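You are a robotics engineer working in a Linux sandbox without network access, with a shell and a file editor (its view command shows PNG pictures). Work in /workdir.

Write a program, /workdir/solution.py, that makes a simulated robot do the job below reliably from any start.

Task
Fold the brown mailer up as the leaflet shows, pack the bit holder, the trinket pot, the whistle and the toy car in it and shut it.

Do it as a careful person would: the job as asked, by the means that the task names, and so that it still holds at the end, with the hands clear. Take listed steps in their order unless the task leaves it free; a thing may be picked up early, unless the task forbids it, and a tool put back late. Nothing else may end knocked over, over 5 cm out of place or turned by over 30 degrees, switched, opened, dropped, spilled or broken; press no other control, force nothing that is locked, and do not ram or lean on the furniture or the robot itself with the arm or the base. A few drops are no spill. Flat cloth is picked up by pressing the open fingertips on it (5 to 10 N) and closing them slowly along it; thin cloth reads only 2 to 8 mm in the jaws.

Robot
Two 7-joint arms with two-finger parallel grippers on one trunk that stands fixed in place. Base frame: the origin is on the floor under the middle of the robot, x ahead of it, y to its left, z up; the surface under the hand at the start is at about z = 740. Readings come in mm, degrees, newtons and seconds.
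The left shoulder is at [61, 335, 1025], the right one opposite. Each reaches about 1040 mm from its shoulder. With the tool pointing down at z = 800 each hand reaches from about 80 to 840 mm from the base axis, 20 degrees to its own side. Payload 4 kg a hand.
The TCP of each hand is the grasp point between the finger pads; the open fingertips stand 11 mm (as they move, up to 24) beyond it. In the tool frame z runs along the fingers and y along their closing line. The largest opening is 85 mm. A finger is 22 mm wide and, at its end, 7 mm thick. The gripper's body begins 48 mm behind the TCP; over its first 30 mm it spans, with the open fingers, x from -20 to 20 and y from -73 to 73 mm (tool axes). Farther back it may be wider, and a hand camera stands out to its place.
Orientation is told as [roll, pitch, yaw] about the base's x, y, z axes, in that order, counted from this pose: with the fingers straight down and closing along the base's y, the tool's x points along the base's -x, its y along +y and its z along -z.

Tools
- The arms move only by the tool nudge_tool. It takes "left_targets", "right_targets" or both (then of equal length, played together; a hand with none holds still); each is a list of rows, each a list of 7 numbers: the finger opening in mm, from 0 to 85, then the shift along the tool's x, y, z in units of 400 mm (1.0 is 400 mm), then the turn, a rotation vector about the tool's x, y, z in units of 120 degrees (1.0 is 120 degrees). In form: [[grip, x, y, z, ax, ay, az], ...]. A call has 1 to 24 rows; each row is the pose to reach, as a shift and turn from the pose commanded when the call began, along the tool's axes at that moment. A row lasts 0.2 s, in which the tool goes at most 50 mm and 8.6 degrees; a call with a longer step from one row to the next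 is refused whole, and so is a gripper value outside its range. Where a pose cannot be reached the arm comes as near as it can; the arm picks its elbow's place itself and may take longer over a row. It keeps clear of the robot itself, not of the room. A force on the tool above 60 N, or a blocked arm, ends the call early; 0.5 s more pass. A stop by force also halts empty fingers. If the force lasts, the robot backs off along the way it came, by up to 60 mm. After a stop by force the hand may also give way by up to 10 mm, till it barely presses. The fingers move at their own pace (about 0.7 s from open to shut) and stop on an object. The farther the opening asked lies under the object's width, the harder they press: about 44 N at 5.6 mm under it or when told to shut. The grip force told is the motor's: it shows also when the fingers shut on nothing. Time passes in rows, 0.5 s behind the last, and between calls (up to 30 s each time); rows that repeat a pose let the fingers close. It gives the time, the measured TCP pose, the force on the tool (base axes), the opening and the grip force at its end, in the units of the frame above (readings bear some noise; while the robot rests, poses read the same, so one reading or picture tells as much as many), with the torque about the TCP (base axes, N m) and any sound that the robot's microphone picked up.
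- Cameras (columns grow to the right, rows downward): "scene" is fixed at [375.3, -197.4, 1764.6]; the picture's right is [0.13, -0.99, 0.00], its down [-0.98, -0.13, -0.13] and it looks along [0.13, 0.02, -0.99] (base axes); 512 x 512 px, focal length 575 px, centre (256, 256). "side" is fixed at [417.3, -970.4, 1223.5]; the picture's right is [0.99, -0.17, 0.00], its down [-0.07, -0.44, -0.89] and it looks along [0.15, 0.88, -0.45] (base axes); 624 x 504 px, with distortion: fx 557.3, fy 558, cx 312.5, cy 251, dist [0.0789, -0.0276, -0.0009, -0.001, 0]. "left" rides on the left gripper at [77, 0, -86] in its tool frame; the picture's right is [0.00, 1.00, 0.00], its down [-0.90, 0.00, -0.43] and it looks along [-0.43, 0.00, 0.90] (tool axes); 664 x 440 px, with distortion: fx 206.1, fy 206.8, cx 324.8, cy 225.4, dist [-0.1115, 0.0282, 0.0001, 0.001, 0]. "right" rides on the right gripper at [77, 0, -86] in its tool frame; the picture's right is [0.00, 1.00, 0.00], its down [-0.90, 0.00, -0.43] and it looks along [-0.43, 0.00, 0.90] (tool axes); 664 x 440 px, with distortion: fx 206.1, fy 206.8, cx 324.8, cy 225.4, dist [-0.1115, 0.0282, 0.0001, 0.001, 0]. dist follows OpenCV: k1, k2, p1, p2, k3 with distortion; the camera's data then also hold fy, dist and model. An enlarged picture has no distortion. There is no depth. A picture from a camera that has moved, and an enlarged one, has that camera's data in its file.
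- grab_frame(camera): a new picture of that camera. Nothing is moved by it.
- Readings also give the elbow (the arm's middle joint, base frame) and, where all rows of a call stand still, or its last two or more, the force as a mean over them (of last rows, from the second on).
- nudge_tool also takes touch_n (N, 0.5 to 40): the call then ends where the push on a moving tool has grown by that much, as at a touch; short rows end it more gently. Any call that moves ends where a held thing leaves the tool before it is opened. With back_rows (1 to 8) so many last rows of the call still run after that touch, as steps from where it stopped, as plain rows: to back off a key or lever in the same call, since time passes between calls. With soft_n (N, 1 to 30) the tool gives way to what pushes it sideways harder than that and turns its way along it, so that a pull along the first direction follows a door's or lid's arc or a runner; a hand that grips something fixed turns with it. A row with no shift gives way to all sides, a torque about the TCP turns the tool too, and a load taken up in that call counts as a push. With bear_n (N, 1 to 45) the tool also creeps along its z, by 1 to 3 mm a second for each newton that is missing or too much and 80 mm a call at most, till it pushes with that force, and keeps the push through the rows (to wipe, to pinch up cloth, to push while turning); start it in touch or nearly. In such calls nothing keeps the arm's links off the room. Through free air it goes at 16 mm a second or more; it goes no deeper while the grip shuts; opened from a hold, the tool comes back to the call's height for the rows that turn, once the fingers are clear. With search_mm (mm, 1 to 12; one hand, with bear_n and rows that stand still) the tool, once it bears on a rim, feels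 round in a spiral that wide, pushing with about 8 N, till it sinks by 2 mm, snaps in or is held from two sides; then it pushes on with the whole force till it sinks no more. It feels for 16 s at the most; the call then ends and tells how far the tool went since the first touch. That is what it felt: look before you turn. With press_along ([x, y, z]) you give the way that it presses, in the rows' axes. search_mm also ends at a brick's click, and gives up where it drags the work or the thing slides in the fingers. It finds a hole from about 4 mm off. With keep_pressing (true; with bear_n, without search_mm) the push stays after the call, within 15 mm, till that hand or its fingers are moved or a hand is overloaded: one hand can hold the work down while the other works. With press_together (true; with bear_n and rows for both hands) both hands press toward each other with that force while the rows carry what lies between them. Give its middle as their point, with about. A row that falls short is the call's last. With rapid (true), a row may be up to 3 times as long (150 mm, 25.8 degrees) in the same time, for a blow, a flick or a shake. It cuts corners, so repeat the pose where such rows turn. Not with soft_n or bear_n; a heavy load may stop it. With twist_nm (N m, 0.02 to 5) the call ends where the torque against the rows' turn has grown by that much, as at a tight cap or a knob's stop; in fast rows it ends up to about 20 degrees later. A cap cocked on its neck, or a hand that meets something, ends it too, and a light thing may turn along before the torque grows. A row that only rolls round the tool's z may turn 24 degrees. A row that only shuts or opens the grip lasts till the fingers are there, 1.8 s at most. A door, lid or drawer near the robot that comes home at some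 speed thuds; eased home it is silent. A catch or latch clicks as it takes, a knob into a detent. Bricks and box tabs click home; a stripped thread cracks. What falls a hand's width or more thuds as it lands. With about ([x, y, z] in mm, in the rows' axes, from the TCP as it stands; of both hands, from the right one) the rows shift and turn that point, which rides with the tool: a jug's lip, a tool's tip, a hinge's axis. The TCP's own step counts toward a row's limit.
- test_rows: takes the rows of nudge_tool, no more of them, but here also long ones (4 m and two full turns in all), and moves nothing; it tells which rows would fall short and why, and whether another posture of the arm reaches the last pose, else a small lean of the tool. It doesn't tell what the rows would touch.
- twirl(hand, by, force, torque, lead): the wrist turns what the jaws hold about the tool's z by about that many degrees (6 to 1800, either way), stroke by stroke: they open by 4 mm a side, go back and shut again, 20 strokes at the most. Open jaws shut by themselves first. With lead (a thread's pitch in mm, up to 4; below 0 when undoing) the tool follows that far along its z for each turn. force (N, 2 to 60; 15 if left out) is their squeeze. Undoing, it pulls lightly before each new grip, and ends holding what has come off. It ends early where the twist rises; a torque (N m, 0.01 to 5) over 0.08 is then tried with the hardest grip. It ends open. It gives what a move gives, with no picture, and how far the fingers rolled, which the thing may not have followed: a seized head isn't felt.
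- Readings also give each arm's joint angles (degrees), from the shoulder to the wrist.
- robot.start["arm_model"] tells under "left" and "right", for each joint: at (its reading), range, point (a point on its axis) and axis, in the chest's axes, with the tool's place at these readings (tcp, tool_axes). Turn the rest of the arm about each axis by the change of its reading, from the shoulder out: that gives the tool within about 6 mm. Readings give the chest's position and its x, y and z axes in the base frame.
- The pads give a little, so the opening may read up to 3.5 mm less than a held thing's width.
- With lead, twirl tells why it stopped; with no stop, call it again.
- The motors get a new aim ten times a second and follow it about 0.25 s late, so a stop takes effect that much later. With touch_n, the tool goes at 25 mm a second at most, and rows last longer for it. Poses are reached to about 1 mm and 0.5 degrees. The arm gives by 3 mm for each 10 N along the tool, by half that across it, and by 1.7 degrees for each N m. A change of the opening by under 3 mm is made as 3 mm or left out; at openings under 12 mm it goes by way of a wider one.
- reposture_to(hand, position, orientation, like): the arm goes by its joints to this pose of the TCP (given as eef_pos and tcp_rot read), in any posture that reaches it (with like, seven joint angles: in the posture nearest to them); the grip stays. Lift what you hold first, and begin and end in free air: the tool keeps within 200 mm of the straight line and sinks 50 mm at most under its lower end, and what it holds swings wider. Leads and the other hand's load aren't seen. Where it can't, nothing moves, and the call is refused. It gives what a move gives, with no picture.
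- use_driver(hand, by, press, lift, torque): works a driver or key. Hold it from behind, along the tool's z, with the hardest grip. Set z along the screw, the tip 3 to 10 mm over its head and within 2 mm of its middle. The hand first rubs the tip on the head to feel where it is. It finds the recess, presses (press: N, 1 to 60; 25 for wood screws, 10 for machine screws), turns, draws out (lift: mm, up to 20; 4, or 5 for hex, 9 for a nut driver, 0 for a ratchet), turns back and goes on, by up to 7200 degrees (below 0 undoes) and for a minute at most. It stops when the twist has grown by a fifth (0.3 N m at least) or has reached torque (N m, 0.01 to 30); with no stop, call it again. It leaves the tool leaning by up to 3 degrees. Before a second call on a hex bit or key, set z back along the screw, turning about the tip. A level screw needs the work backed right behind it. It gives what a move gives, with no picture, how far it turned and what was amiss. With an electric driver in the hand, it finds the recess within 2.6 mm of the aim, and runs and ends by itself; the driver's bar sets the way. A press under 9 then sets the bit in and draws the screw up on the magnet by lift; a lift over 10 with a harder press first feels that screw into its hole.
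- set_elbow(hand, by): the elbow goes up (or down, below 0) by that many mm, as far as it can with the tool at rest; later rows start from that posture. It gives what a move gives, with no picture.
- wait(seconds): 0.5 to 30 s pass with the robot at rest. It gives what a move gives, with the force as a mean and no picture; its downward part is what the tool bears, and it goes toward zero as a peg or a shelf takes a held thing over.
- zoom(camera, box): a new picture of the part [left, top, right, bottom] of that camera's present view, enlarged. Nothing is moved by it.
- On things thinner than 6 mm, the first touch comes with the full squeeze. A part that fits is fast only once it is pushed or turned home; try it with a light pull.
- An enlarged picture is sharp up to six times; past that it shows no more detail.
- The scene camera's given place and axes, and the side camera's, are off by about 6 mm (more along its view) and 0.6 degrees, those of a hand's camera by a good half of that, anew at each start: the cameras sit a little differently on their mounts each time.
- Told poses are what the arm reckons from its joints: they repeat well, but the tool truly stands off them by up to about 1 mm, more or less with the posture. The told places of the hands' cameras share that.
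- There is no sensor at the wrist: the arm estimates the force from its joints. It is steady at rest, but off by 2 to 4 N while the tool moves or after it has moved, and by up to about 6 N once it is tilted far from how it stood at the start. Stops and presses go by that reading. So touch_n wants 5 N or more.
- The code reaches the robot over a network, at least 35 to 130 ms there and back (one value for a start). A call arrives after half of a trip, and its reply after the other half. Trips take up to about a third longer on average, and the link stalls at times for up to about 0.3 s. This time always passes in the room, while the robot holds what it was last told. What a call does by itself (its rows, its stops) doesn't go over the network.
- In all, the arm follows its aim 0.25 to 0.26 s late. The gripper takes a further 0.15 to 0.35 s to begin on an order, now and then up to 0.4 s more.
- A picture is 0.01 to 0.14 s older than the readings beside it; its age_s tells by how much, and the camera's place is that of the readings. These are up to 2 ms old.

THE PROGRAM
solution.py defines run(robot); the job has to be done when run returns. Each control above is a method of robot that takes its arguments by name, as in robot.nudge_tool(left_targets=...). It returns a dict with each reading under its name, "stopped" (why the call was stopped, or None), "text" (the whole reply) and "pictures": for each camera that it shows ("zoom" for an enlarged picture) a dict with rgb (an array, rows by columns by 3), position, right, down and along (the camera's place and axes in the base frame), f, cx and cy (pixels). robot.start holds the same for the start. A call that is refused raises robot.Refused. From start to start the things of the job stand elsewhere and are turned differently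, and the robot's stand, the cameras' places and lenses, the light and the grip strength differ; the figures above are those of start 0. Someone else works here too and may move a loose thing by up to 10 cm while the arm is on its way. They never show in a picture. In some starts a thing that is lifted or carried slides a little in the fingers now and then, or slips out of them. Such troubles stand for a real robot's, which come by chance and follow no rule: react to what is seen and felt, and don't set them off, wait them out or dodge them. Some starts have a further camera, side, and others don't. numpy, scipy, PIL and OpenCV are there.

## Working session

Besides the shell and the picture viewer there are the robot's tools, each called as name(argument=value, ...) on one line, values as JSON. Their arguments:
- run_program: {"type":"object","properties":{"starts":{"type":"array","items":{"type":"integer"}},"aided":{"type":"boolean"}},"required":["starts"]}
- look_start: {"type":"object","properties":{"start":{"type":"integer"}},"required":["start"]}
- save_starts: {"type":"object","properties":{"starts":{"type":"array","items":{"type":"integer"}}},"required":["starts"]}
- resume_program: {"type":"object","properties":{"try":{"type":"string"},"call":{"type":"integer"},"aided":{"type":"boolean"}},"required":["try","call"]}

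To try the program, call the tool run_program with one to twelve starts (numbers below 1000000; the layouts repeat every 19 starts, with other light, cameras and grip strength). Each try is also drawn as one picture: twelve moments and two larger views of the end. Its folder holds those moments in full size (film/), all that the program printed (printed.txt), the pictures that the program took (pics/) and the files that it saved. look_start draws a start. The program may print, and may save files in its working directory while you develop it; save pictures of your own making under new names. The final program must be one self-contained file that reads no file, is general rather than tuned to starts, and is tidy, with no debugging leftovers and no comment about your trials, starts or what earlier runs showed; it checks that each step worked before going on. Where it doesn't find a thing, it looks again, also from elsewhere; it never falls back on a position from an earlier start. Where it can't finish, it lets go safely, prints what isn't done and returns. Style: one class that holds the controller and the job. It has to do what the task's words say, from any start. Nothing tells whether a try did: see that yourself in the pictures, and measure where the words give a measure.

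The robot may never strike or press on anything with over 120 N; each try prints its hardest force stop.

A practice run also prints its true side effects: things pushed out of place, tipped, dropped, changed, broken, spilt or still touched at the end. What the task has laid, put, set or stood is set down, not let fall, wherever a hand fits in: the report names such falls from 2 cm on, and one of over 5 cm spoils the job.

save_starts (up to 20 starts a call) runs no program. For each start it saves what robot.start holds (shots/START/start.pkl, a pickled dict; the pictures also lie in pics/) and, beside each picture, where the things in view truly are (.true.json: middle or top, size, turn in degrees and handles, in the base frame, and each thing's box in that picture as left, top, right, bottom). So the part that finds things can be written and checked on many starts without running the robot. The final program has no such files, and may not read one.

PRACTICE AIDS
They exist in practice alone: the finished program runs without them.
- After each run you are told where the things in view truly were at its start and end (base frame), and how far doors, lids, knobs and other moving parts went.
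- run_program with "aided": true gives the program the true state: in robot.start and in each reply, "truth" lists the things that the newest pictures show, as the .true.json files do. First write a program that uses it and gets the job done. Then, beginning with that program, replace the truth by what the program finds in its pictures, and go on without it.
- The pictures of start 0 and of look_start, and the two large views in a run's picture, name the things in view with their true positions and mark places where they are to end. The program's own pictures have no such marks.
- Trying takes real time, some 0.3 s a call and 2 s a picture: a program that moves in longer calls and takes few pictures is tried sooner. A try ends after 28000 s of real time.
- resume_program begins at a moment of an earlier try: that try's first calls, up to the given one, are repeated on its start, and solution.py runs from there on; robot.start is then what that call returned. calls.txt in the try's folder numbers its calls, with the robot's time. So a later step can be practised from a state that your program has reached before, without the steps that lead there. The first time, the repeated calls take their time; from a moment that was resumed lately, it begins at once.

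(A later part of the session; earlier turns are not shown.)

```bash
cd /workdir; sed -n 1,420p dev/lib.py
```

```text
import re
import numpy as np
from scipy.spatial.transform import Rotation as Rot
R0=np.diag([-1.,1,-1])
def rot(axis,deg):
    a=np.array({'x':[1,0,0],'y':[0,1,0],'z':[0,0,1]}[axis] if isinstance(axis,str) else axis,float)
    return Rot.from_rotvec(a/np.linalg.norm(a)*np.radians(deg)).as_matrix()
def V(*a): return np.array(a,float)
def unit(a): a=np.array(a,float); return a/np.linalg.norm(a)
def frame(z,cam):
    z=unit(z); x=np.array(cam,float); x=unit(x-z*(x@z)); return np.column_stack([x,np.cross(z,x),z])
SH={'back wall':'B','front wall':'F','left back ear':'LBe','right back ear':'RBe','left front ear':'LFe','right front ear':'RFe','lid':'lid','tuck flap':'tuck','left lid wing':'Lw','right lid wing':'Rw','left outer wall':'Lo','left wall top':'Lt','left inner wall':'Li','right outer wall':'Ro','right wall top':'Rt','right inner wall':'Ri'}
class Lab:
    def __init__(s,robot):
        s.robot=robot; s.r=robot.start; s.T={}; s.n=0; s.show='lr'; s.off={'left':V(0,0,24),'right':V(0,0,24)}; s.lastbox=None
        s.take(robot.start)
        s.cmd={h:s.meas(h) for h in('left','right')}
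        s.grip={h:(0 if s.r[h+'_width']<2 else round(s.r[h+'_width'])) for h in('left','right')}
        for h in s.grip: s.grip[h]=min(85,s.grip[h])
    def take(s,r):
        if 'left_eef_pos' in r: s.r=r
        t=r.get('truth')
        if t is not None:
            if isinstance(t,dict): t=t.get('things',t)
            s.seen={x['name']:x for x in t}; s.T.update(s.seen)
        return r
    def meas(s,h):
        return np.array(s.r[h+'_eef_pos'],float),Rot.from_euler('xyz',s.r[h+'_tcp_rot'],degrees=True).as_matrix()@R0
    def force(s,h): return np.array(s.r[h+'_contact_force'],float)
    def box(s):
        m=s.T['brown mailer']; s.O=V(m['centre'][0],m['centre'][1],740); s.Rb=rot('z',m['yaw'])
    def P(s,x,y,z): return s.O+s.Rb@V(x,y,z)
    def D(s,x,y,z): return s.Rb@V(x,y,z)
    def tip(s,xyz,z=(0,0,-1),cam=(0,-1,0),off=(0,0,24),g=None):
        R=s.Rb@frame(z,cam); return (s.P(*xyz)-R@V(*off),R,g,V(*off))
    def rep(s,tag=''):
        m=s.seen.get('brown mailer',{})
        a=' '.join(f"{v}={s.seen['brown mailer '+k]['now']:.0f}" for k,v in SH.items() if 'brown mailer '+k in s.seen and abs(s.seen['brown mailer '+k]['now'])>0.4)
        b=f"box={m.get('centre')},{m.get('yaw')},{m.get('tilt')}"; o=f"[{s.n}] {tag} {b if b!=s.lastbox else ''} {a}"; s.lastbox=b
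        for h in('left','right'):
            if h[0] not in s.show: continue
            p,R=s.meas(h); o+=f" | {h[0]} {np.round(s.Rb.T@(p+R@s.off[h]-s.O),1).tolist()} F={np.round(s.Rb.T@s.force(h)).astype(int).tolist()} w={s.r[h+'_width']}"
        ex=[l[:110] for l in s.r['text'].split('\n') if not l.startswith(('left','right','chest','time_s'))]
        print(o,*ex)
    def call(s,name,**k):
        s.n+=1; return s.take(getattr(s.robot,name)(**k))
    def go(s,left=None,right=None,step=45,turn=8,hold=0,**kw):
        W={h:([w] if isinstance(w,tuple) else w) for h,w in(('left',left),('right',right)) if w is not None}
        for h in W:
            if len(W[h][-1])>3: s.off[h]=W[h][-1][3]
        n=max(len(w) for w in W.values()); rows={h:[] for h in W}
        cur={h:(*s.cmd[h],s.grip[h]) for h in W}
        for i in range(n):
            nx={}
            for h in W:
                w=W[h][min(i,len(W[h])-1)]; nx[h]=(w[0],w[1],cur[h][2] if len(w)<3 or w[2] is None else w[2])
            k=max(1,*[int(np.ceil(max(np.linalg.norm(nx[h][0]-cur[h][0])/step,np.degrees(Rot.from_matrix(cur[h][1].T@nx[h][1]).magnitude())/turn)-1e-6)) for h in W])
            for h in W:
                rv=Rot.from_matrix(cur[h][1].T@nx[h][1]).as_rotvec()
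                for j in range(1,k+1):
                    f=j/k; rows[h].append((cur[h][0]*(1-f)+nx[h][0]*f,cur[h][1]@Rot.from_rotvec(rv*f).as_matrix(),nx[h][2]))
            cur=nx
        for h in W: rows[h]+=[rows[h][-1]]*hold
        N=len(next(iter(rows.values()))); per=int(np.ceil(N/np.ceil(N/21))); a=0
        while a<N:
            arg={}
            for h in W:
                p,R=s.cmd[h]; seg=rows[h][a:a+per]
                k=int(np.ceil(max(np.linalg.norm(seg[0][0]-p)/49,np.degrees(Rot.from_matrix(R.T@seg[0][1]).magnitude())/8.5)))
                if k>1 and not kw.get('rapid'):
                    rv=Rot.from_matrix(R.T@seg[0][1]).as_rotvec(); pre=[(p+(seg[0][0]-p)*j/3,R@Rot.from_rotvec(rv*j/3).as_matrix(),seg[0][2]) for j in(1,2)]
                else: pre=[]
                arg[h]=(pre,seg)
            m=max(len(v[0]) for v in arg.values())
            arg={h+'_targets':[[float(g),*(s.cmd[h][1].T@(q-s.cmd[h][0])/400).tolist(),*(Rot.from_matrix(s.cmd[h][1].T@Q).as_rotvec(degrees=True)/120).tolist()] for q,Q,g in (pre or [seg[0]]*m)+seg] for h,(pre,seg) in arg.items()}
            r=s.call('nudge_tool',**arg,**kw); short=[l for l in r['text'].split('\n') if 'out of reach' in l or 'short by' in l]
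            for h in W:
                q,Q,g=rows[h][a:a+per][-1]; s.cmd[h]=(q,Q); s.grip[h]=g
                if r['stopped'] or short or 'bear_n' in kw or 'soft_n' in kw: s.cmd[h]=s.meas(h)
            if short: print('SHORT',s.n,short); raise SystemExit
            if r['stopped'] and 'left the tool' in r['stopped'] and not getattr(s,'carry',0):
                a+=max(0,int(re.search(r'stopped in row (\d+)',r['text']).group(1))-1-m); continue
            if r['stopped']:
                if 'touch_n' not in kw: print('STOP',s.n,r['stopped'][:150],joints(s),el(s)); raise SystemExit
                break
            a+=per
        return r
    def rel(s,h,d,g=None): return (s.cmd[h][0]+s.D(*d),s.cmd[h][1],g)
    def shot(s,cam='side',at=None,size=220):
        if at is None: return s.call('grab_frame',camera=cam)
        c=s.cams[cam]; d=s.P(*at)-c['position']; z=d@c['along']
        u=c['cx']+c['f']*(d@c['right'])/z; v=c['cy']+c['f']*(d@c['down'])/z; w=size*c['f']/z/2
        H,Wd=c['rgb'].shape[:2]
        return s.call('zoom',camera=cam,box=[int(max(0,u-w)),int(max(0,v-w)),int(min(Wd,u+w)),int(min(H,v+w))])
def tipz(g): return float(np.sqrt(57.15**2-(g/2-5.9)**2)-32.85)
def sd(a): return np.sin(np.radians(a))
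def cd(a): return np.cos(np.radians(a))
def finger(s,xyz,n,tilt,g,cam):
    """pose with the inner tip edge of one finger at xyz; its pad faces along n (level), leaning back by tilt"""
    n=unit(n); z=n*sd(tilt)+V(0,0,-1)*cd(tilt); R=frame(z,cam); sg=-np.sign(R[:,1]@(n*cd(tilt)+V(0,0,1)*sd(tilt)))
    return s.tip(xyz,z=z,cam=cam,off=(0,sg*g/2,tipz(g)),g=g)

def st(s,h='right'):
    p,R=s.meas(h); q=s.Rb.T@(p+R@s.off[h]-s.O); F=s.Rb.T@s.force(h)
    return f"({q[0]:.1f},{q[1]:.1f},{q[2]:.1f}|{F[0]:.0f},{F[1]:.0f},{F[2]:.0f})"

def lean(s,xyz,toward,tilt,g,cam):
    """fingertips' middle at xyz; the hand leans toward `toward` by tilt"""
    z=-unit(toward)*sd(tilt)+V(0,0,-1)*cd(tilt)
    return s.tip(xyz,z=z,cam=cam,off=(0,0,tipz(g)),g=g)
def press(s,h,n,**k):
    R=s.cmd[h][1]
    return s.go(**{h:s.rel(h,(0,0,0))},hold=k.pop('hold',5),bear_n=n,press_along=(R.T@V(0,0,-1)).tolist(),**k)
def up(s,h,dz): return s.go(**{h:s.rel(h,(0,0,dz))})
def ang(s,k):
    for n,v in SH.items():
        if v==k: return s.T['brown mailer '+n]['now']
def drag(s,h,at,to,g=70,n=12):
    s.box(); s.go(**{h:s.tip((at[0],at[1],80),off=(0,0,tipz(g)),g=g)}); s.go(**{h:s.tip((at[0],at[1],6),off=(0,0,tipz(g)),g=g)})
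    press(s,h,n); s.rep('drag pressed')
    p,R=s.cmd[h]; Rn=rot('z',to[2]); d=Rn@s.Rb.T
    s.go(**{h:(V(to[0],to[1],740)+d@(p-s.O),d@R)},step=10,turn=4,bear_n=n); s.rep('dragged')
    up(s,h,80); s.box()

OUT={'left':V(-1,0,0),'right':V(1,0,0)}; Z=V(0,0,1); SG={'left':-1,'right':1}; OTHER={'left':'right','right':'left'}
def sync(s,*hs):
    for h in hs: s.cmd[h]=s.meas(h)
def joints(s): return ' '.join(str([int(a) for a in s.r[h+'_joint angles']]) for h in('left','right'))
def posture(s,h,p,R,j7,j3=-30):
    e=Rot.from_matrix(R@R0).as_euler('xyz',degrees=True)
    s.call('reposture_to',hand=h,position=list(map(float,p)),orientation=e.tolist(),like=[5,25,j3,85,13,75,j7]); sync(s,h)
def pusher(s,h,xyz,n,tilt=0,g=0,side=0,cam=None):
    n=unit(n); z=n*sd(tilt)-Z*cd(tilt); z=rot('y',SG[h]*side)@z
    if cam is None: cam=V(0,1,0) if n[0] else -OUT[h]
    m=frame(z,cam).T@n
    return s.tip(xyz,z=z,cam=cam,off=(0,-np.sign(m[1])*g/2,tipz(g)) if g else (0,np.sign(m[1])*7,tipz(0)),g=g)
def standby(s,h,y,cam='in',x=180,z=130,g=0):
    return s.tip((SG[h]*x,y,z),cam={'in':-OUT[h],'fwd':V(0,1,0),'back':V(0,-1,0)}[cam],g=g)
def fast(s,**k): return s.go(step=100,turn=18,rapid=True,**k)
def holder(s,h,x,y,z,t=30,g=30): return lean(s,(x,y,z+11*sd(t)),OUT[h],t,g,-OUT[h])
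def hold(s,h,x,y,t=30,g=30,n=25,hi=75,**other):
    s.go(**{h:holder(s,h,x,y,hi,t,g)},**other); sync(s,h); s.go(**{h:holder(s,h,x,y,5,t,g)}); press(s,h,n,keep_pressing=True)
def letgo(s,h,dz=80):
    up(s,h,dz); sync(s,h)
def lift(s,h,H,u,L,pre=9,top=42,log='',cam=None,under=True):
    H=V(*H,0); u=V(*u,0); T=lambda d,z:pusher(s,h,H+u*d+Z*z,-u,-2,cam=cam)
    s.go(**{h:[T(L+6,70),T(L+6,8)]}); sync(s,h); s.go(**{h:[T(L+6,-2.5),T(L-pre,-2),T(L-pre,-1),T(L-pre,0)]},step=5); log+=' edge'+st(s,h)
    s.go(**{h:[T((L-pre)*cd(a),(L-pre+2)*sd(a)) for a in np.linspace(0,top,7)[1:]]}); s.rep(log+' lifted'+st(s,h))
    s.go(**{h:[T((L+8)*cd(top),(L+8)*sd(top)),T(L+8,L*sd(top))]+[T(L+6,2)]*under})
def arc(s,h,H,u,L,a,ov,tilt=0,side=0,cam=None):
    H=V(*H,0); u=V(*u,0)
    if a<90-tilt: d,z=L*cd(a)+1.4*sd(a)-ov*sd(tilt),1.4+L*sd(a)-1.4*cd(a)-ov*cd(tilt)
    else: d,z=(L-ov)*cd(a)+1.4*sd(a),1.4+(L-ov)*sd(a)-1.4*cd(a)
    return pusher(s,h,H+u*d+Z*max(z,2),-u,tilt,0,side,cam)
def sweep(s,h,H,u,L,a0,a1,ov=13,tilt=0,out=20):
    o=lambda a:np.interp(a,[50,120],[0,out])
    s.go(**{h:[arc(s,h,H,u,L,a,ov,*((tilt+o(a),0) if u[0] else (tilt,o(a)))) for a in np.linspace(a0,a1,int(abs(a1-a0)/9)+2)]})
def park(s):
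    posture(s,'right',V(430,-330,1000),rot('z',-90)@R0,70); posture(s,'left',V(430,200,1000),rot('z',90)@R0,60); print(joints(s),s.r['time_s'])
def flap(s,h,H,u,L,**k):
    lift(s,h,H,u,L,**k); sweep(s,h,H,u,L,12,130); s.rep('over'+st(s,h))
    s.call('wait',seconds=6); sweep(s,h,H,u,L,130,60); up(s,h,60); s.rep('set')
def ear(s,h,fb,r=42,top=130,t=45):
    sg=SG[h]; H=V(sg*95,fb*67.5,36)
    def E(a,dz=0,gap=0):
        psi=np.interp(a,[60,130],[0,25]); d=V(sg*cd(a),-fb*sd(a),0); n=V(sg*sd(a),fb*cd(a),0); w=V(sg*cd(psi),-fb*sd(psi),0)
        return s.tip(H+r*d+n*(1.4+gap+7*abs(cd(a+psi)))+Z*dz,z=-w*sd(t)-Z*cd(t),cam=-w,off=(11,0,24),g=0)
    s.go(**{h:[E(0,70,14),E(0,0,14)]}); sync(s,h)
    s.go(**{h:[E(a) for a in np.linspace(0,top,14)]}); s.rep('ear'+st(s,h)); s.call('wait',seconds=6)
    s.go(**{h:[E(a) for a in np.linspace(top,60,7)]+[E(60,0,15),E(60,60,30)]}); s.rep('set')

def slant(s,h,xyz,t,fwd=0,g=0,cam=None):
    """closed tip's middle at xyz, hand leaning outward by t and toward +y by fwd"""
    z=rot('x',-fwd)@(-OUT[h]*sd(t)-Z*cd(t))
    return s.tip(xyz,z=z,cam=-OUT[h]+Z*0.3 if cam is None else cam,off=(0,0,tipz(g)),g=g)
def hold2(s,h,x,y,t,fwd=0,n=30,hi=70,z=0,**other):
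    zz=z+5+11*sd(t)+7*abs(sd(fwd))
    s.go(**{h:slant(s,h,(x,y,hi),t,fwd)},**other); sync(s,h); s.go(**{h:slant(s,h,(x,y,zz),t,fwd)}); press(s,h,n,keep_pressing=True)
def park(s):
    posture(s,'right',V(430,-330,1000),rot('z',-90)@R0,70)
    s.call('reposture_to',hand='left',position=[430,200,1000],orientation=[0,0,90],like=[47,14,34,100,-9,67,80]); sync(s,'left'); print(joints(s),s.r['time_s'])
def hinge(p,axis,a):
    T=np.eye(4); T[:3,:3]=rot(axis,a); T[:3,3]=p; return T
def Tlid(B,L): return hinge((0,61.4,1.4),'x',B)@hinge((0,58,0),'x',L)
def Twing(sg,B,L,W): return Tlid(B,L)@hinge((sg*86,0,0),'y',-sg*W)
def onpanel(s,T,p,back,cam,g):
    return s.tip(T[:3,:3]@V(*p)+T[:3,3],z=-T[:3,:3]@V(*back),cam=T[:3,:3]@V(*cam),off=(0,0,24),g=g)
def el(s): return ' el'+str([int(a) for a in s.r['left_elbow']])
FRONT=V(0,-1,0); BACK=V(0,1,0)
def Tlid(B,L): return hinge((0,61.4,2.8),'x',B)@hinge((0,58,0),'x',L)
def Twing(sg,B,L,W): return Tlid(B,L)@hinge((sg*86,0,0),'y',-sg*W)
def backwall(s):
    fast(s,left=standby(s,'left',165),right=standby(s,'right',200,'fwd'))
    hold(s,'left',-20,175,30,40,n=30); W=('right',(86,205),(1,0),49); lift(s,*W); sweep(s,*W,12,66,out=0); sweep(s,*W,66,25,out=0)
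    s.go(right=s.rel('right',(15,0,70))); letgo(s,'left'); s.box()
    G=lambda B,L,W,g,r=28:onpanel(s,Twing(1,B,L,W),(r,84,-1.4),(cd(15),sd(15),0),(0,1,0),g)
    s.go(left=slant(s,'left',(-50,-42,90),10,-10),right=G(0,0,50,40,90))
    hold2(s,'left',-50,-42,10,-10,n=35); s.rep('held'+st(s,'left')+el(s)); print(joints(s))
    s.go(right=[G(0,0,42,40,65),G(0,0,42,40,48),G(0,0,50,34)]); s.go(right=G(0,0,50,0),hold=3); s.carry=1
    s.go(right=[G(*a,0) for a in ((10,0,48),(20,0,42),(30,0,35),(45,0,25),(60,0,15),(75,-2,8),(90,-7,0),(110,-18,-5),(125,-28,-10))],step=20,turn=6)
    for a in ((135,-36,-12),(143,-42,-12),(150,-48,-12)): s.go(right=G(*a,0),step=20,turn=5); s.rep(f'{a}'+st(s)+st(s,'left'))
    print(joints(s)); s.call('wait',seconds=6); s.go(right=[G(125,-35,-12,0),G(100,-25,-12,0),G(80,-15,-5,0)]); s.go(right=G(80,-15,-5,40),hold=2); s.carry=0; s.go(right=G(80,-15,-5,40,100)); s.rep('set')
def shift(s,h,x,y,at=(0,0),out=0):
    s.box(); s.go(**{h:slant(s,h,(*at,90),out)}); sync(s,h); s.go(**{h:slant(s,h,(*at,6+11*sd(out)),out)}); press(s,h,10)
    p,R=s.cmd[h]; d=V(x,y,740)-s.O; s.go(**{h:(p+d*(1+5/np.linalg.norm(d)),R)},step=8,bear_n=10,press_along=(R.T@-Z).tolist()); letgo(s,h); s.rep('shifted'); s.box()
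def frontwall(s,pre=20):
    T=lambda y,z:pusher(s,'right',(35,y,z),(0,1,0),-2); L=58; E=-119.4
    hold2(s,'left',-15,15,30,n=44,hi=90,right=T(E-6,90)); s.go(right=T(E-6,8)); sync(s,'right'); print(joints(s),el(s),st(s,'left'))
    s.go(right=[T(E-6,-2.5),T(E+2,-2),T(E+pre,-1),T(E+pre,-0.5)],step=5); s.rep('edge'+st(s)+st(s,'left'))
    s.go(right=[T(-61.4-L*cd(a)+pre,(L-4)*sd(a)) for a in np.linspace(0,42,7)[1:]]); s.rep('top'+st(s)+st(s,'left'))
    s.go(right=[T(-115,36),T(E-8,36),T(E-6,2)]); s.box(); W=('right',(45,-61.4),(0,-1),58)
    sweep(s,*W,12,134,out=25); s.rep('over'+st(s)); s.call('wait',seconds=6); sweep(s,*W,134,60,out=25); s.go(right=s.rel('right',(40,-10,70))); s.rep('set')
def ear(s,h,fb,r=44,top=132):
    sg=SG[h]; H=V(sg*95,fb*68,36); out,fw=(30,-10) if fb>0 else (15,0)
    def E(a,dz=0,gap=0):
        d=V(sg*cd(a),-fb*sd(a),0); n=V(sg*sd(a),fb*cd(a),0); R=s.Rb.T@slant(s,h,H,out,0,cam=FRONT-OUT[h]*0.5)[1]; sup=11*abs(n@R[:,0])+7*abs(n@R[:,1])
        return slant(s,h,H+r*d+n*(1.4+gap+sup)+Z*dz,out,fw*np.clip(a/90,0,1),cam=FRONT-OUT[h]*0.5)
    a=E(0,0,12); s.go(**{h:[(a[0]+s.D(sg*50,0,90),*a[1:]),(a[0]+s.D(sg*30,0,20),*a[1:]),a]}); sync(s,h)
    s.go(**{h:[E(a) for a in np.linspace(0,top,14)]}); s.rep('ear'+st(s,h)+el(s)); print(joints(s)); s.call('wait',seconds=5)
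    s.go(**{h:[E(a) for a in np.linspace(top,60,7)]+[E(60,0,15),E(60,70,50)]}); s.rep('set')
def chain(al,th,d):
    u=lambda a:V(cd(a),sd(a)); p=al+th
    return V(98.3,2.8)+57.9*u(al)+6.9*u(al+th/2)+d*u(p)+2.8*u(p-90)
def roller(s,h,al,th,g=0,ov=14,fw=0,dx=0,dz=0):
< truncated lines 225-227 >
... x,z=chain(al,th,55.4-ov)
    x+=g/2+np.interp(p,[170,190],[7,0])
    return s.tip((SG[h]*(x+dx),-4,z+dz),z=V(0,sd(fw),-cd(fw)),cam=BACK,off=(0,0,tipz(g)),g=g)
def side(s,h):
    o=OTHER[h]; sg=SG[h]; R=lambda *a,**k:roller(s,h,*a,**k)
    hold2(s,o,-sg*40,0,20,n=30,hi=90,**{h:R(0,0,dx=8,dz=100)}); print(joints(s),el(s))
    lift(s,h,(sg*156.2,0),(sg,0),62.5)
    for a in((0,15),(0,50),(20,50),(40,50),(60,52),(80,55),(90,65)): s.go(**{h:R(*a)},step=10); s.rep(f'{a}'+st(s,h))
    s.go(**{h:R(90,30,fw=10,dx=50)}); s.go(**{h:R(90,30,g=60,fw=10,dx=20)},hold=4); s.rep('open')
    for a in((90,50),(90,70),(90,90),(90,105),(90,120),(90,135)): s.go(**{h:R(*a,g=60,fw=10)},step=10); s.rep(f'{a}'+st(s,h))
    s.shot('scene',(0,30,60),350); print(joints(s),el(s))
    for th in(135,145,155,165,173,180):
        g=max(0,102-chain(90,th,41.4)[0]); s.go(**{h:R(90,th,g=g,fw=10)},step=10,hold=2); s.rep(f'pinch {th} {g:.0f} {s.r[h+"_width"]}'+st(s,h))
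    p=s.cmd[h]; s.go(**{h:(*p,0)},hold=2); s.rep(f'shut {s.r[h+"_width"]}'+st(s,h)); s.go(**{h:(*p,40)},hold=2); up(s,h,90); s.rep('side done'); s.shot('scene',(0,30,60),350)
def raiser(s,h,al,th,ov=20,dx=0,dz=0,fw=0):
    if al+th<90: x,z=chain(al,th,55.4); z=max(z-ov,4.5)
    else: x,z=chain(al,th,55.4-ov)
    return slant(s,h,(SG[h]*(x+9+dx),-4,z+dz),25,-fw,cam=BACK)
def side(s,h):
    o=OTHER[h]; sg=SG[h]; R=lambda *a,**k:roller(s,h,*a,**k); U=lambda *a,**k:raiser(s,h,*a,**k)
    hold2(s,o,-sg*40,0,20,n=30,hi=90,**{h:R(0,0,dx=8,dz=100)}); print(joints(s),el(s))
    lift(s,h,(sg*156.2,0),(sg,0),62.5,top=48,under=False)
    s.go(**{h:[U(0,15,dx=6,dz=40),U(0,15,dx=6)]})
    for a in((0,25),(0,38),(0,50),(10,50),(20,50),(40,50),(60,52),(80,55),(90,65)): s.go(**{h:U(*a)},step=10); s.rep(f'{a}'+st(s,h))
    s.go(**{h:U(70,25,dx=20)}); s.go(**{h:R(70,25,g=60,fw=10,dx=25)},hold=2); s.rep('open')
    for a in((70,30),(90,50),(90,70),(90,90),(90,105),(90,120),(90,135)): s.go(**{h:R(*a,g=60,fw=10)},step=10); s.rep(f'{a}'+st(s,h))
    s.shot('scene',(0,30,60),350); print(joints(s),el(s))
    for th in(135,145,155,165,173,180):
        g=max(0,102-chain(90,th,41.4)[0]); s.go(**{h:R(90,th,g=g,fw=10)},step=10,hold=2); s.rep(f'pinch {th} {g:.0f} {s.r[h+"_width"]}'+st(s,h))
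    p=s.cmd[h]; s.go(**{h:(*p,0)},hold=2); s.rep(f'shut {s.r[h+"_width"]}'+st(s,h)); s.go(**{h:(*p,40)},hold=2); up(s,h,90); s.rep('side done'); s.shot('scene',(0,30,60),350)
def rep(s,tag=''):
    m=s.seen.get('brown mailer',{}); old=getattr(s,'old',{}); now={v:round(s.seen['brown mailer '+k]['now']) for k,v in SH.items() if 'brown mailer '+k in s.seen}
    a=' '.join(f'{k}={v}' for k,v in now.items() if v!=old.get(k,0)); s.old={**old,**now}
    b=f"box={m.get('centre')},{m.get('yaw')},{m.get('tilt')}"; o=f"[{s.n}] {tag} {b if b!=s.lastbox else ''} {a}"; s.lastbox=b
    print(o,*[l[:110] for l in s.r['text'].split('\n') if not l.startswith(('left','right','chest','time_s'))])
Lab.rep=rep
def earpress(s,h,**other):
    def E(th,dz):
        y=61.4+53*cd(th)-33*sd(th); z=2.8+53*sd(th)+35*cd(th); g=min(85,2*y-7)
        return s.tip((SG[h]*104,0,z+dz),cam=-OUT[h],off=(0,0,tipz(g)),g=g)
    s.go(**{h:E(73,50)},**other); sync(s,h); s.go(**{h:E(73,5)})
    for th,dz in((73,-2),(79,-3),(85,-3),(91,-3)): s.go(**{h:E(th,dz)},hold=1); s.rep(f'earpress {th}'+st(s,h))
    press(s,h,20,keep_pressing=True); s.rep('pressed'+st(s,h))
def raise_side(s,h):
    o=OTHER[h]; sg=SG[h]; R=lambda *a,**k:roller(s,h,*a,**k); U=lambda *a,**k:raiser(s,h,*a,**k)
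    hold2(s,o,-sg*40,0,20,n=30,hi=90,**{h:R(0,0,dx=8,dz=100)}); print(joints(s),el(s))
    lift(s,h,(sg*156.2,0),(sg,0),62.5,top=48,under=False)
    s.go(**{h:[U(0,15,dx=6,dz=40),U(0,15,dx=6)]})
    s.go(**{h:[U(*a) for a in((0,25),(0,38),(0,50),(10,50),(20,50),(40,50),(60,52),(80,55),(90,65),(92,80),(92,95))]},step=10); s.rep('raised'+st(s,h))
    s.go(**{h:[U(90,65,dz=5),U(70,45,dz=25),U(70,45,dz=45)]}); s.go(**{h:R(60,50,g=60,fw=10,dx=15,dz=25)},hold=2); s.rep('open')
def roll(s,h):
    R=lambda *a,**k:roller(s,h,*a,**k)
    for a in((60,60),(75,70),(90,80),(90,105),(90,120),(90,135)): s.go(**{h:R(*a,g=60,fw=10)},step=10); s.rep(f'{a}'+st(s,h))
    print(joints(s),el(s)); s.shot(OTHER[h])
    for th in(135,145,155,165,173,180):
        g=max(0,102-chain(90,th,41.4)[0]); s.go(**{h:R(90,th,g=g,fw=10)},step=10,hold=2); s.rep(f'pinch {th} {g:.0f} {s.r[h+"_width"]}'+st(s,h))
    p=s.cmd[h]; s.go(**{h:(*p,0)},hold=2); s.rep(f'shut {s.r[h+"_width"]}'+st(s,h)); s.go(**{h:(*p,40)},hold=2); up(s,h,90); s.rep('side done'); s.shot(OTHER[h])
def raise_side(s,h):
    o=OTHER[h]; sg=SG[h]; R=lambda *a,**k:roller(s,h,*a,**k); U=lambda *a,**k:raiser(s,h,*a,**k)
    hold2(s,o,-sg*40,0,20,n=30,hi=90,**{h:R(0,0,dx=8,dz=100)}); print(joints(s),el(s))
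    lift(s,h,(sg*156.2,0),(sg,0),62.5,top=48,under=False)
    s.go(**{h:[U(0,15,dx=6,dz=40),U(0,15,dx=6)]})
    s.go(**{h:[U(*a) for a in((0,25),(0,38),(0,50),(10,50),(20,50),(40,50),(60,52),(80,55),(95,58),(105,58))]},step=10); s.rep('raised'+st(s,h)); s.call('wait',seconds=3)
    s.go(**{h:[U(80,55,dz=3),U(50,45,dx=5),U(30,45,dx=20,dz=20)]}); s.rep('open')
def straddle(s,h,x,z,g=60,fw=10):
    """inner finger's inner tip edge at x,z"""
    return s.tip((SG[h]*(x+g/2),-4,z),z=V(0,sd(fw),-cd(fw)),cam=BACK,off=(0,0,tipz(g)),g=g)
def roll(s,h):
    R=lambda *a,**k:roller(s,h,*a,**k); S=lambda *a,**k:straddle(s,h,*a,**k)
    s.go(**{h:S(185,85)},hold=1)
    s.go(**{h:[S(150,88),S(120,95),S(95,98),S(72,96),S(62,83),S(54,69)]},step=12); s.rep('over'+st(s,h))
    for a in((90,105),(90,120),(90,135)): s.go(**{h:R(*a,g=60,fw=10)},step=10); s.rep(f'{a}'+st(s,h))
    print(joints(s),el(s)); s.shot(h)
    for th in(135,145,155,165,173,180):
        g=max(0,102-chain(90,th,41.4)[0]); s.go(**{h:R(90,th,g=g,fw=10)},step=10,hold=2); s.rep(f'pinch {th} {g:.0f} {s.r[h+"_width"]}'+st(s,h))
    p=s.cmd[h]; s.go(**{h:(*p,0)},hold=2); s.rep(f'shut {s.r[h+"_width"]}'+st(s,h)); s.shot(h); s.go(**{h:(*p,40)},hold=2); up(s,h,90); s.rep('side done'); s.shot(h)
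def roll(s,h,fw=36):
    def S(x,z,g): return s.tip((SG[h]*x,18,z),z=V(0,sd(fw),-cd(fw)),cam=BACK,off=(0,0,tipz(g)),g=g)
    w=lambda:f' {s.r[h+"_width"]} {s.r[h+"_gripper_force"]}'+st(s,h)
    s.go(**{h:S(212,92,54)},hold=1); sync(s,h)
    s.go(**{h:[S(x+27,z+6,54) for x,z in((150,88),(120,95),(95,98),(72,96),(62,83),(54,69),(52,57),(55,46),(60,36))]},step=12); s.rep('over'+w()); print(joints(s),el(s))
    s.go(**{h:[S(90,38,54),S(90,36,30)]},hold=2); s.rep('pinch'+w())
    s.go(**{h:[S(94,33,30),S(94,33,18)]},hold=2); s.rep('pinch'+w())
    for z in(27,22,18,14,10,6): s.go(**{h:S(94,z,18)},hold=1); s.rep('down'+w())
    s.go(**{h:(*s.cmd[h],12)},hold=2); s.rep('shut'+w()); s.shot(h)
    s.go(**{h:(*s.cmd[h],30)},hold=2); up(s,h,90); s.rep('side done')
def ridge(s,h):
    S=lambda x,z:straddle(s,h,x,z,g=0)
    s.go(**{h:S(190,82)},hold=1); sync(s,h)
    s.go(**{h:[S(150,82),S(120,80),S(106,79)]},step=12); s.rep('up'+st(s,h))
    for x,z in((99,76),(94,72),(91,67),(89,62),(87,56),(86,50)): s.go(**{h:S(x,z)},hold=1); s.rep('ridge'+st(s,h))
    s.call('wait',seconds=4); s.go(**{h:[S(92,66),S(100,85),S(130,110)]},step=15); s.rep('off')
def roll(s,h,fw=10):
    def S(x,z,g): return s.tip((SG[h]*x,-4,z),z=V(0,sd(fw),-cd(fw)),cam=BACK,off=(0,0,tipz(g)),g=g)
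    w=lambda:f' {s.r[h+"_width"]} {s.r[h+"_gripper_force"]}'+st(s,h)
    s.go(**{h:[S(190,110,54),S(190,90,54)]},hold=1)
    s.go(**{h:[S(x+27,z,54) for x,z in((120,92),(95,95),(72,90),(60,80),(54,69),(52,57),(55,46),(60,36))]},step=12); s.rep('over'+w())
    s.go(**{h:[S(90,32,54),S(90,30,30)]},hold=2); s.rep('pinch'+w())
    s.go(**{h:[S(94,25,30),S(94,25,18)]},hold=2); s.rep('pinch'+w())
    s.go(**{h:S(95,20,18)},hold=1); s.rep('down'+w())
    s.go(**{h:S(95,20,12)},hold=2); s.rep('shut'+w())
    s.go(**{h:S(95,15,12)},hold=2); s.rep('down'+w())
    s.go(**{h:(*s.cmd[h],50)},hold=2); s.rep('open'); s.shot(h); up(s,h,90); s.rep('side done')
def ridge(s,h):
    S=lambda x,z:straddle(s,h,x,z,g=0)
    s.go(**{h:S(190,82)},hold=1); sync(s,h)
    s.go(**{h:[S(150,82),S(120,80),S(108,78),S(105,72)]},step=12); s.rep('up'+st(s,h))
    for x,z in((104,66),(99,63),(94,59),(90,54),(87,49),(85,44)): s.go(**{h:S(x,z)},hold=1); s.rep('ridge'+st(s,h))
    s.call('wait',seconds=4); s.go(**{h:[S(92,66),S(100,85),S(130,110)]},step=15); s.rep('off')
def ridge(s,h):
    S=lambda x,z,t:slant(s,h,(SG[h]*x,-4,z),t,-10,cam=BACK)
    s.go(**{h:S(190,75,45)},hold=1); sync(s,h)
    s.go(**{h:[S(165,55,45),S(144,52,45),S(131,60,45),S(115,66,45),S(96,67,45)]},step=12); s.rep('up'+st(s,h)); print(joints(s),el(s))
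    for a in((94,66,30),(93,64,15),(93,61,0),(93,57,0),(93,53,0),(93,49,0)): s.go(**{h:S(*a)},hold=1); s.rep('ridge'+st(s,h))
    s.call('wait',seconds=4); s.go(**{h:[S(94,64,0),S(100,72,0),S(130,90,0),S(160,120,0)]},step=15); s.rep('off')
def ridge(s,h):
    S=lambda x,z,t:slant(s,h,(SG[h]*x,-4,z),t,-10,cam=BACK)
    s.go(**{h:S(190,75,35)},hold=1); sync(s,h)
    s.go(**{h:[S(165,55,35),S(146,52,35),S(133,59,35),S(117,65,30),S(102,66,20),S(99,64,10)]},step=12); s.rep('up'+st(s,h)); print(joints(s),el(s))
    for a in((97,60,0),(95,56,0),(93,52,0),(93,48,0)): s.go(**{h:S(*a)},hold=1); s.rep('ridge'+st(s,h))
    s.call('wait',seconds=4); s.go(**{h:[S(95,62,0),S(102,70,0),S(130,75,0),S(165,80,0)]},step=15); s.rep('off')
def roll(s,h,fw=10):
    def S(x,z,g): return s.tip((SG[h]*(x+g/2),-4,z),z=V(0,sd(fw),-cd(fw)),cam=BACK,off=(0,0,tipz(g)),g=g)
    w=lambda:f' {s.r[h+"_width"]} {s.r[h+"_gripper_force"]}'+st(s,h)
    s.go(**{h:[S(165,80,50),S(150,77,50)]},hold=1)
    s.go(**{h:[S(x,z,50) for x,z in((124,77),(92,78),(68,72),(56,62),(53,50))]},step=12); s.rep('over'+w())
    for A in((200,210),(220,230),(240,250),(258,265)):
        s.go(**{h:[S(91.4+38*cd(a),60.5+38*sd(a),10-38*cd(a)) for a in A]},step=4,hold=1); s.rep('pinch'+w())
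    s.go(**{h:S(90,21,9)},hold=2); s.rep('shut'+w())
    s.go(**{h:S(90,15,9)},hold=2); s.rep('down'+w())
    s.go(**{h:(*s.cmd[h],50)},hold=2); s.rep('open'); s.shot(h); up(s,h,90); s.rep('side done')
def ridge(s,h):
    S=lambda x,z,t:slant(s,h,(SG[h]*x,-4,z),t,-5)
    s.go(**{h:S(195,80,40)},hold=1); sync(s,h)
    s.go(**{h:[S(175,55,40),S(152,47,40),S(137,57,40),S(117,65,40),S(99,68,40),S(98,66,25)]},step=12); s.rep('up'+st(s,h)); print(joints(s),el(s))
    for a in((97,62,12),(96,57,8),(94,52,8),(93,48,8)): s.go(**{h:S(*a)},hold=1); s.rep('ridge'+st(s,h))
    s.call('wait',seconds=4); s.go(**{h:[S(95,62,8),S(102,70,8),S(130,75,8),S(170,80,8)]},step=15); s.rep('off')
def roll(s,h,fw=10):
    def S(x,z,g): return s.tip((SG[h]*(x+g/2),-4,z),z=V(0,sd(fw),-cd(fw)),cam=BACK,off=(0,0,tipz(g)),g=g)
    w=lambda:f' {s.r[h+"_width"]} {s.r[h+"_gripper_force"]}'+st(s,h)
    s.go(**{h:[S(165,80,76),S(150,77,76)]},hold=1)
    s.go(**{h:[S(x,z,76) for x,z in((124,77),(92,76),(70,70),(57,60),(54,49))]},step=12); s.rep('over'+w())
    s.go(**{h:[S(54.5,48,g) for g in(70,64,58,52,48)]},step=4,hold=1); s.rep('narrow'+w())
    for A in((205,212),(220,230),(240,250),(258,265)):
        s.go(**{h:[S(91.4+38*cd(a),60.5+38*sd(a),10-38*cd(a)) for a in A]},step=4,hold=1); s.rep('pinch'+w())
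    s.go(**{h:S(90,21,9)},hold=2); s.rep('shut'+w())
    s.go(**{h:S(90,15,9)},hold=2); s.rep('down'+w()); s.shot('side',(-90,0,60),260)
    s.go(**{h:(*s.cmd[h],50)},hold=2); s.rep('open'); up(s,h,90); s.rep('side done')
def earpress(s,h,**other):
    def E(th,dz):
        y=61.4+53*cd(th)-33*sd(th); z=2.8+53*sd(th)+35*cd(th); g=min(85,2*y-7)
        return s.tip((SG[h]*104,0,z+dz),cam=-OUT[h],off=(0,0,tipz(g)),g=g)
    s.go(**{h:E(73,60)},**other); sync(s,h); s.go(**{h:E(73,5)})
    for th,dz in((73,-2),(79,-3),(85,-3),(91,-4)): s.go(**{h:E(th,dz)},hold=1); s.rep(f'earpress {th}'+st(s,h))
def ridge(s,h):
    S=lambda x,z,t:slant(s,h,(SG[h]*x,-4,z),t,-5)
    s.go(**{h:[S(195,130,20),S(195,80,40)]},hold=1); sync(s,h)
    s.go(**{h:[S(175,55,40),S(152,47,40),S(137,57,40),S(117,65,40),S(99,68,40),S(98,66,25),S(97,62,12),S(96,57,8),S(94,52,8),S(93,48,8)]},step=12,turn=5); s.rep('ridge'+st(s,h)); print(joints(s),el(s))
    s.call('wait',seconds=2); s.go(**{h:[S(95,62,8),S(102,70,8),S(130,75,8),S(170,80,8)]},step=15); s.rep('off')
def roll(s,h,fw=10):
    def S(x,z,g): return s.tip((SG[h]*(x+g/2),-4,z),z=V(0,sd(fw),-cd(fw)),cam=BACK,off=(0,0,tipz(g)),g=g)
    w=lambda:f' {s.r[h+"_width"]} {s.r[h+"_gripper_force"]}'+st(s,h)
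    s.go(**{h:[S(165,80,76),S(150,77,76)]},hold=1)
    s.go(**{h:[S(x,z,76) for x,z in((124,77),(92,76),(70,70),(57,60),(54,49))]},step=12); s.rep('over'+w()); print(joints(s),el(s))
    s.go(**{h:[S(54.5,48,g) for g in(70,64,58,52,48)]+[S(x,z,102-x) for x,z in((57,42),(60,34),(65,23),(70,12))]},step=4,hold=1); s.rep('low'+w())
    s.go(**{h:[S(x,10.5,100-x) for x in(73,76,79,82,85,88,91)]},step=1,hold=2); s.rep('pinch'+w())
    s.go(**{h:(*s.cmd[h],40)},hold=2); up(s,h,75); s.rep('rolled')
def lock(s,h,keep=False):
    S=lambda z:slant(s,h,(SG[h]*94,-4,z),8,-5)
    s.go(**{h:S(85)},hold=1); sync(s,h); s.go(**{h:S(64)}); press(s,h,25,keep_pressing=keep); s.rep('lock'+st(s,h))
    if not keep: letgo(s,h)
def repose(s,h,pose,j7):
    p,R=pose[:2]; e=Rot.from_matrix(R@R0).as_euler('xyz',degrees=True); t=s.r['time_s']
    like=[58,44,42,92,-35,50,j7] if h=='left' else [-5,38,-20,100,10,50,j7]
    s.call('reposture_to',hand=h,position=list(map(float,p)),orientation=e.tolist(),like=like); sync(s,h); s.off[h]=pose[3]; print('repose',joints(s),el(s),round(s.r['time_s']-t,1))
def raise_side(s,h):
    o=OTHER[h]; sg=SG[h]; U=lambda x,z:slant(s,h,(sg*x,-4,z),25,0,cam=BACK)
    hold2(s,o,-sg*40,0,20,n=30,hi=110,**{h:roller(s,h,0,0,dx=8,dz=100)}); print(joints(s),el(s))
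    T=lambda x,z:pusher(s,h,(sg*x,0,z),(-sg,0,0),-2)
    s.go(**{h:[T(225,70),T(225,8)]}); sync(s,h); s.go(**{h:[T(225,-2.5),T(209.5,-2),T(209.5,-1),T(209.5,0)]},step=5); log='edge'+st(s,h)
    s.go(**{h:[T(156.2+r*cd(a),(r+2)*sd(a)) for a,r in((8,53.5),(16,53.5),(24,53.5),(32,53.5),(40,53.5),(48,53),(56,53),(64,53),(72,53))]}); s.rep(log+' lifted'+st(s,h))
    s.go(**{h:[T(190,52),T(215,48),U(235,35),U(230,10)]}); s.rep('free')
    s.go(**{h:[U(*a) for a in((216,12),(208,22),(198,34),(186,48))]},step=10); s.rep('under'+st(s,h))
    s.go(**{h:[U(*a) for a in((160,68),(133,82),(104,86),(80,84),(56,76))]},step=12); s.rep('raised'+st(s,h)); s.call('wait',seconds=3)
    s.go(**{h:[U(*a) for a in((90,92),(130,92),(175,85),(195,110))]}); s.rep('open')
def setbox(s,x,y,yaw): s.O=V(x,y,740); s.Rb=rot('z',yaw)
def pinch(s,h,gs=(9,5),z=10.5,fw=10):
    def S(x,z,g): return s.tip((SG[h]*(x+g/2),-4,z),z=V(0,sd(fw),-cd(fw)),cam=BACK,off=(0,0,tipz(g)),g=g)
    w=lambda:f' {s.r[h+"_width"]} {s.r[h+"_gripper_force"]}'+st(s,h)
    s.go(**{h:[S(x,z,100-x) for x in(73,76,79,82,85,88)]},step=1,hold=2); s.rep('pinch'+w())
    for g in gs: s.go(**{h:S(95-g/2,z,g)},hold=4); s.rep(f'g{g}'+w())
    for dz in(2,4,6): s.go(**{h:S(95-g/2,z-dz,g)},hold=1); s.rep(f'down'+w())
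    s.go(**{h:(*s.cmd[h],40)},hold=2); up(s,h,75); s.rep('rolled')
def lock(s,h):
```

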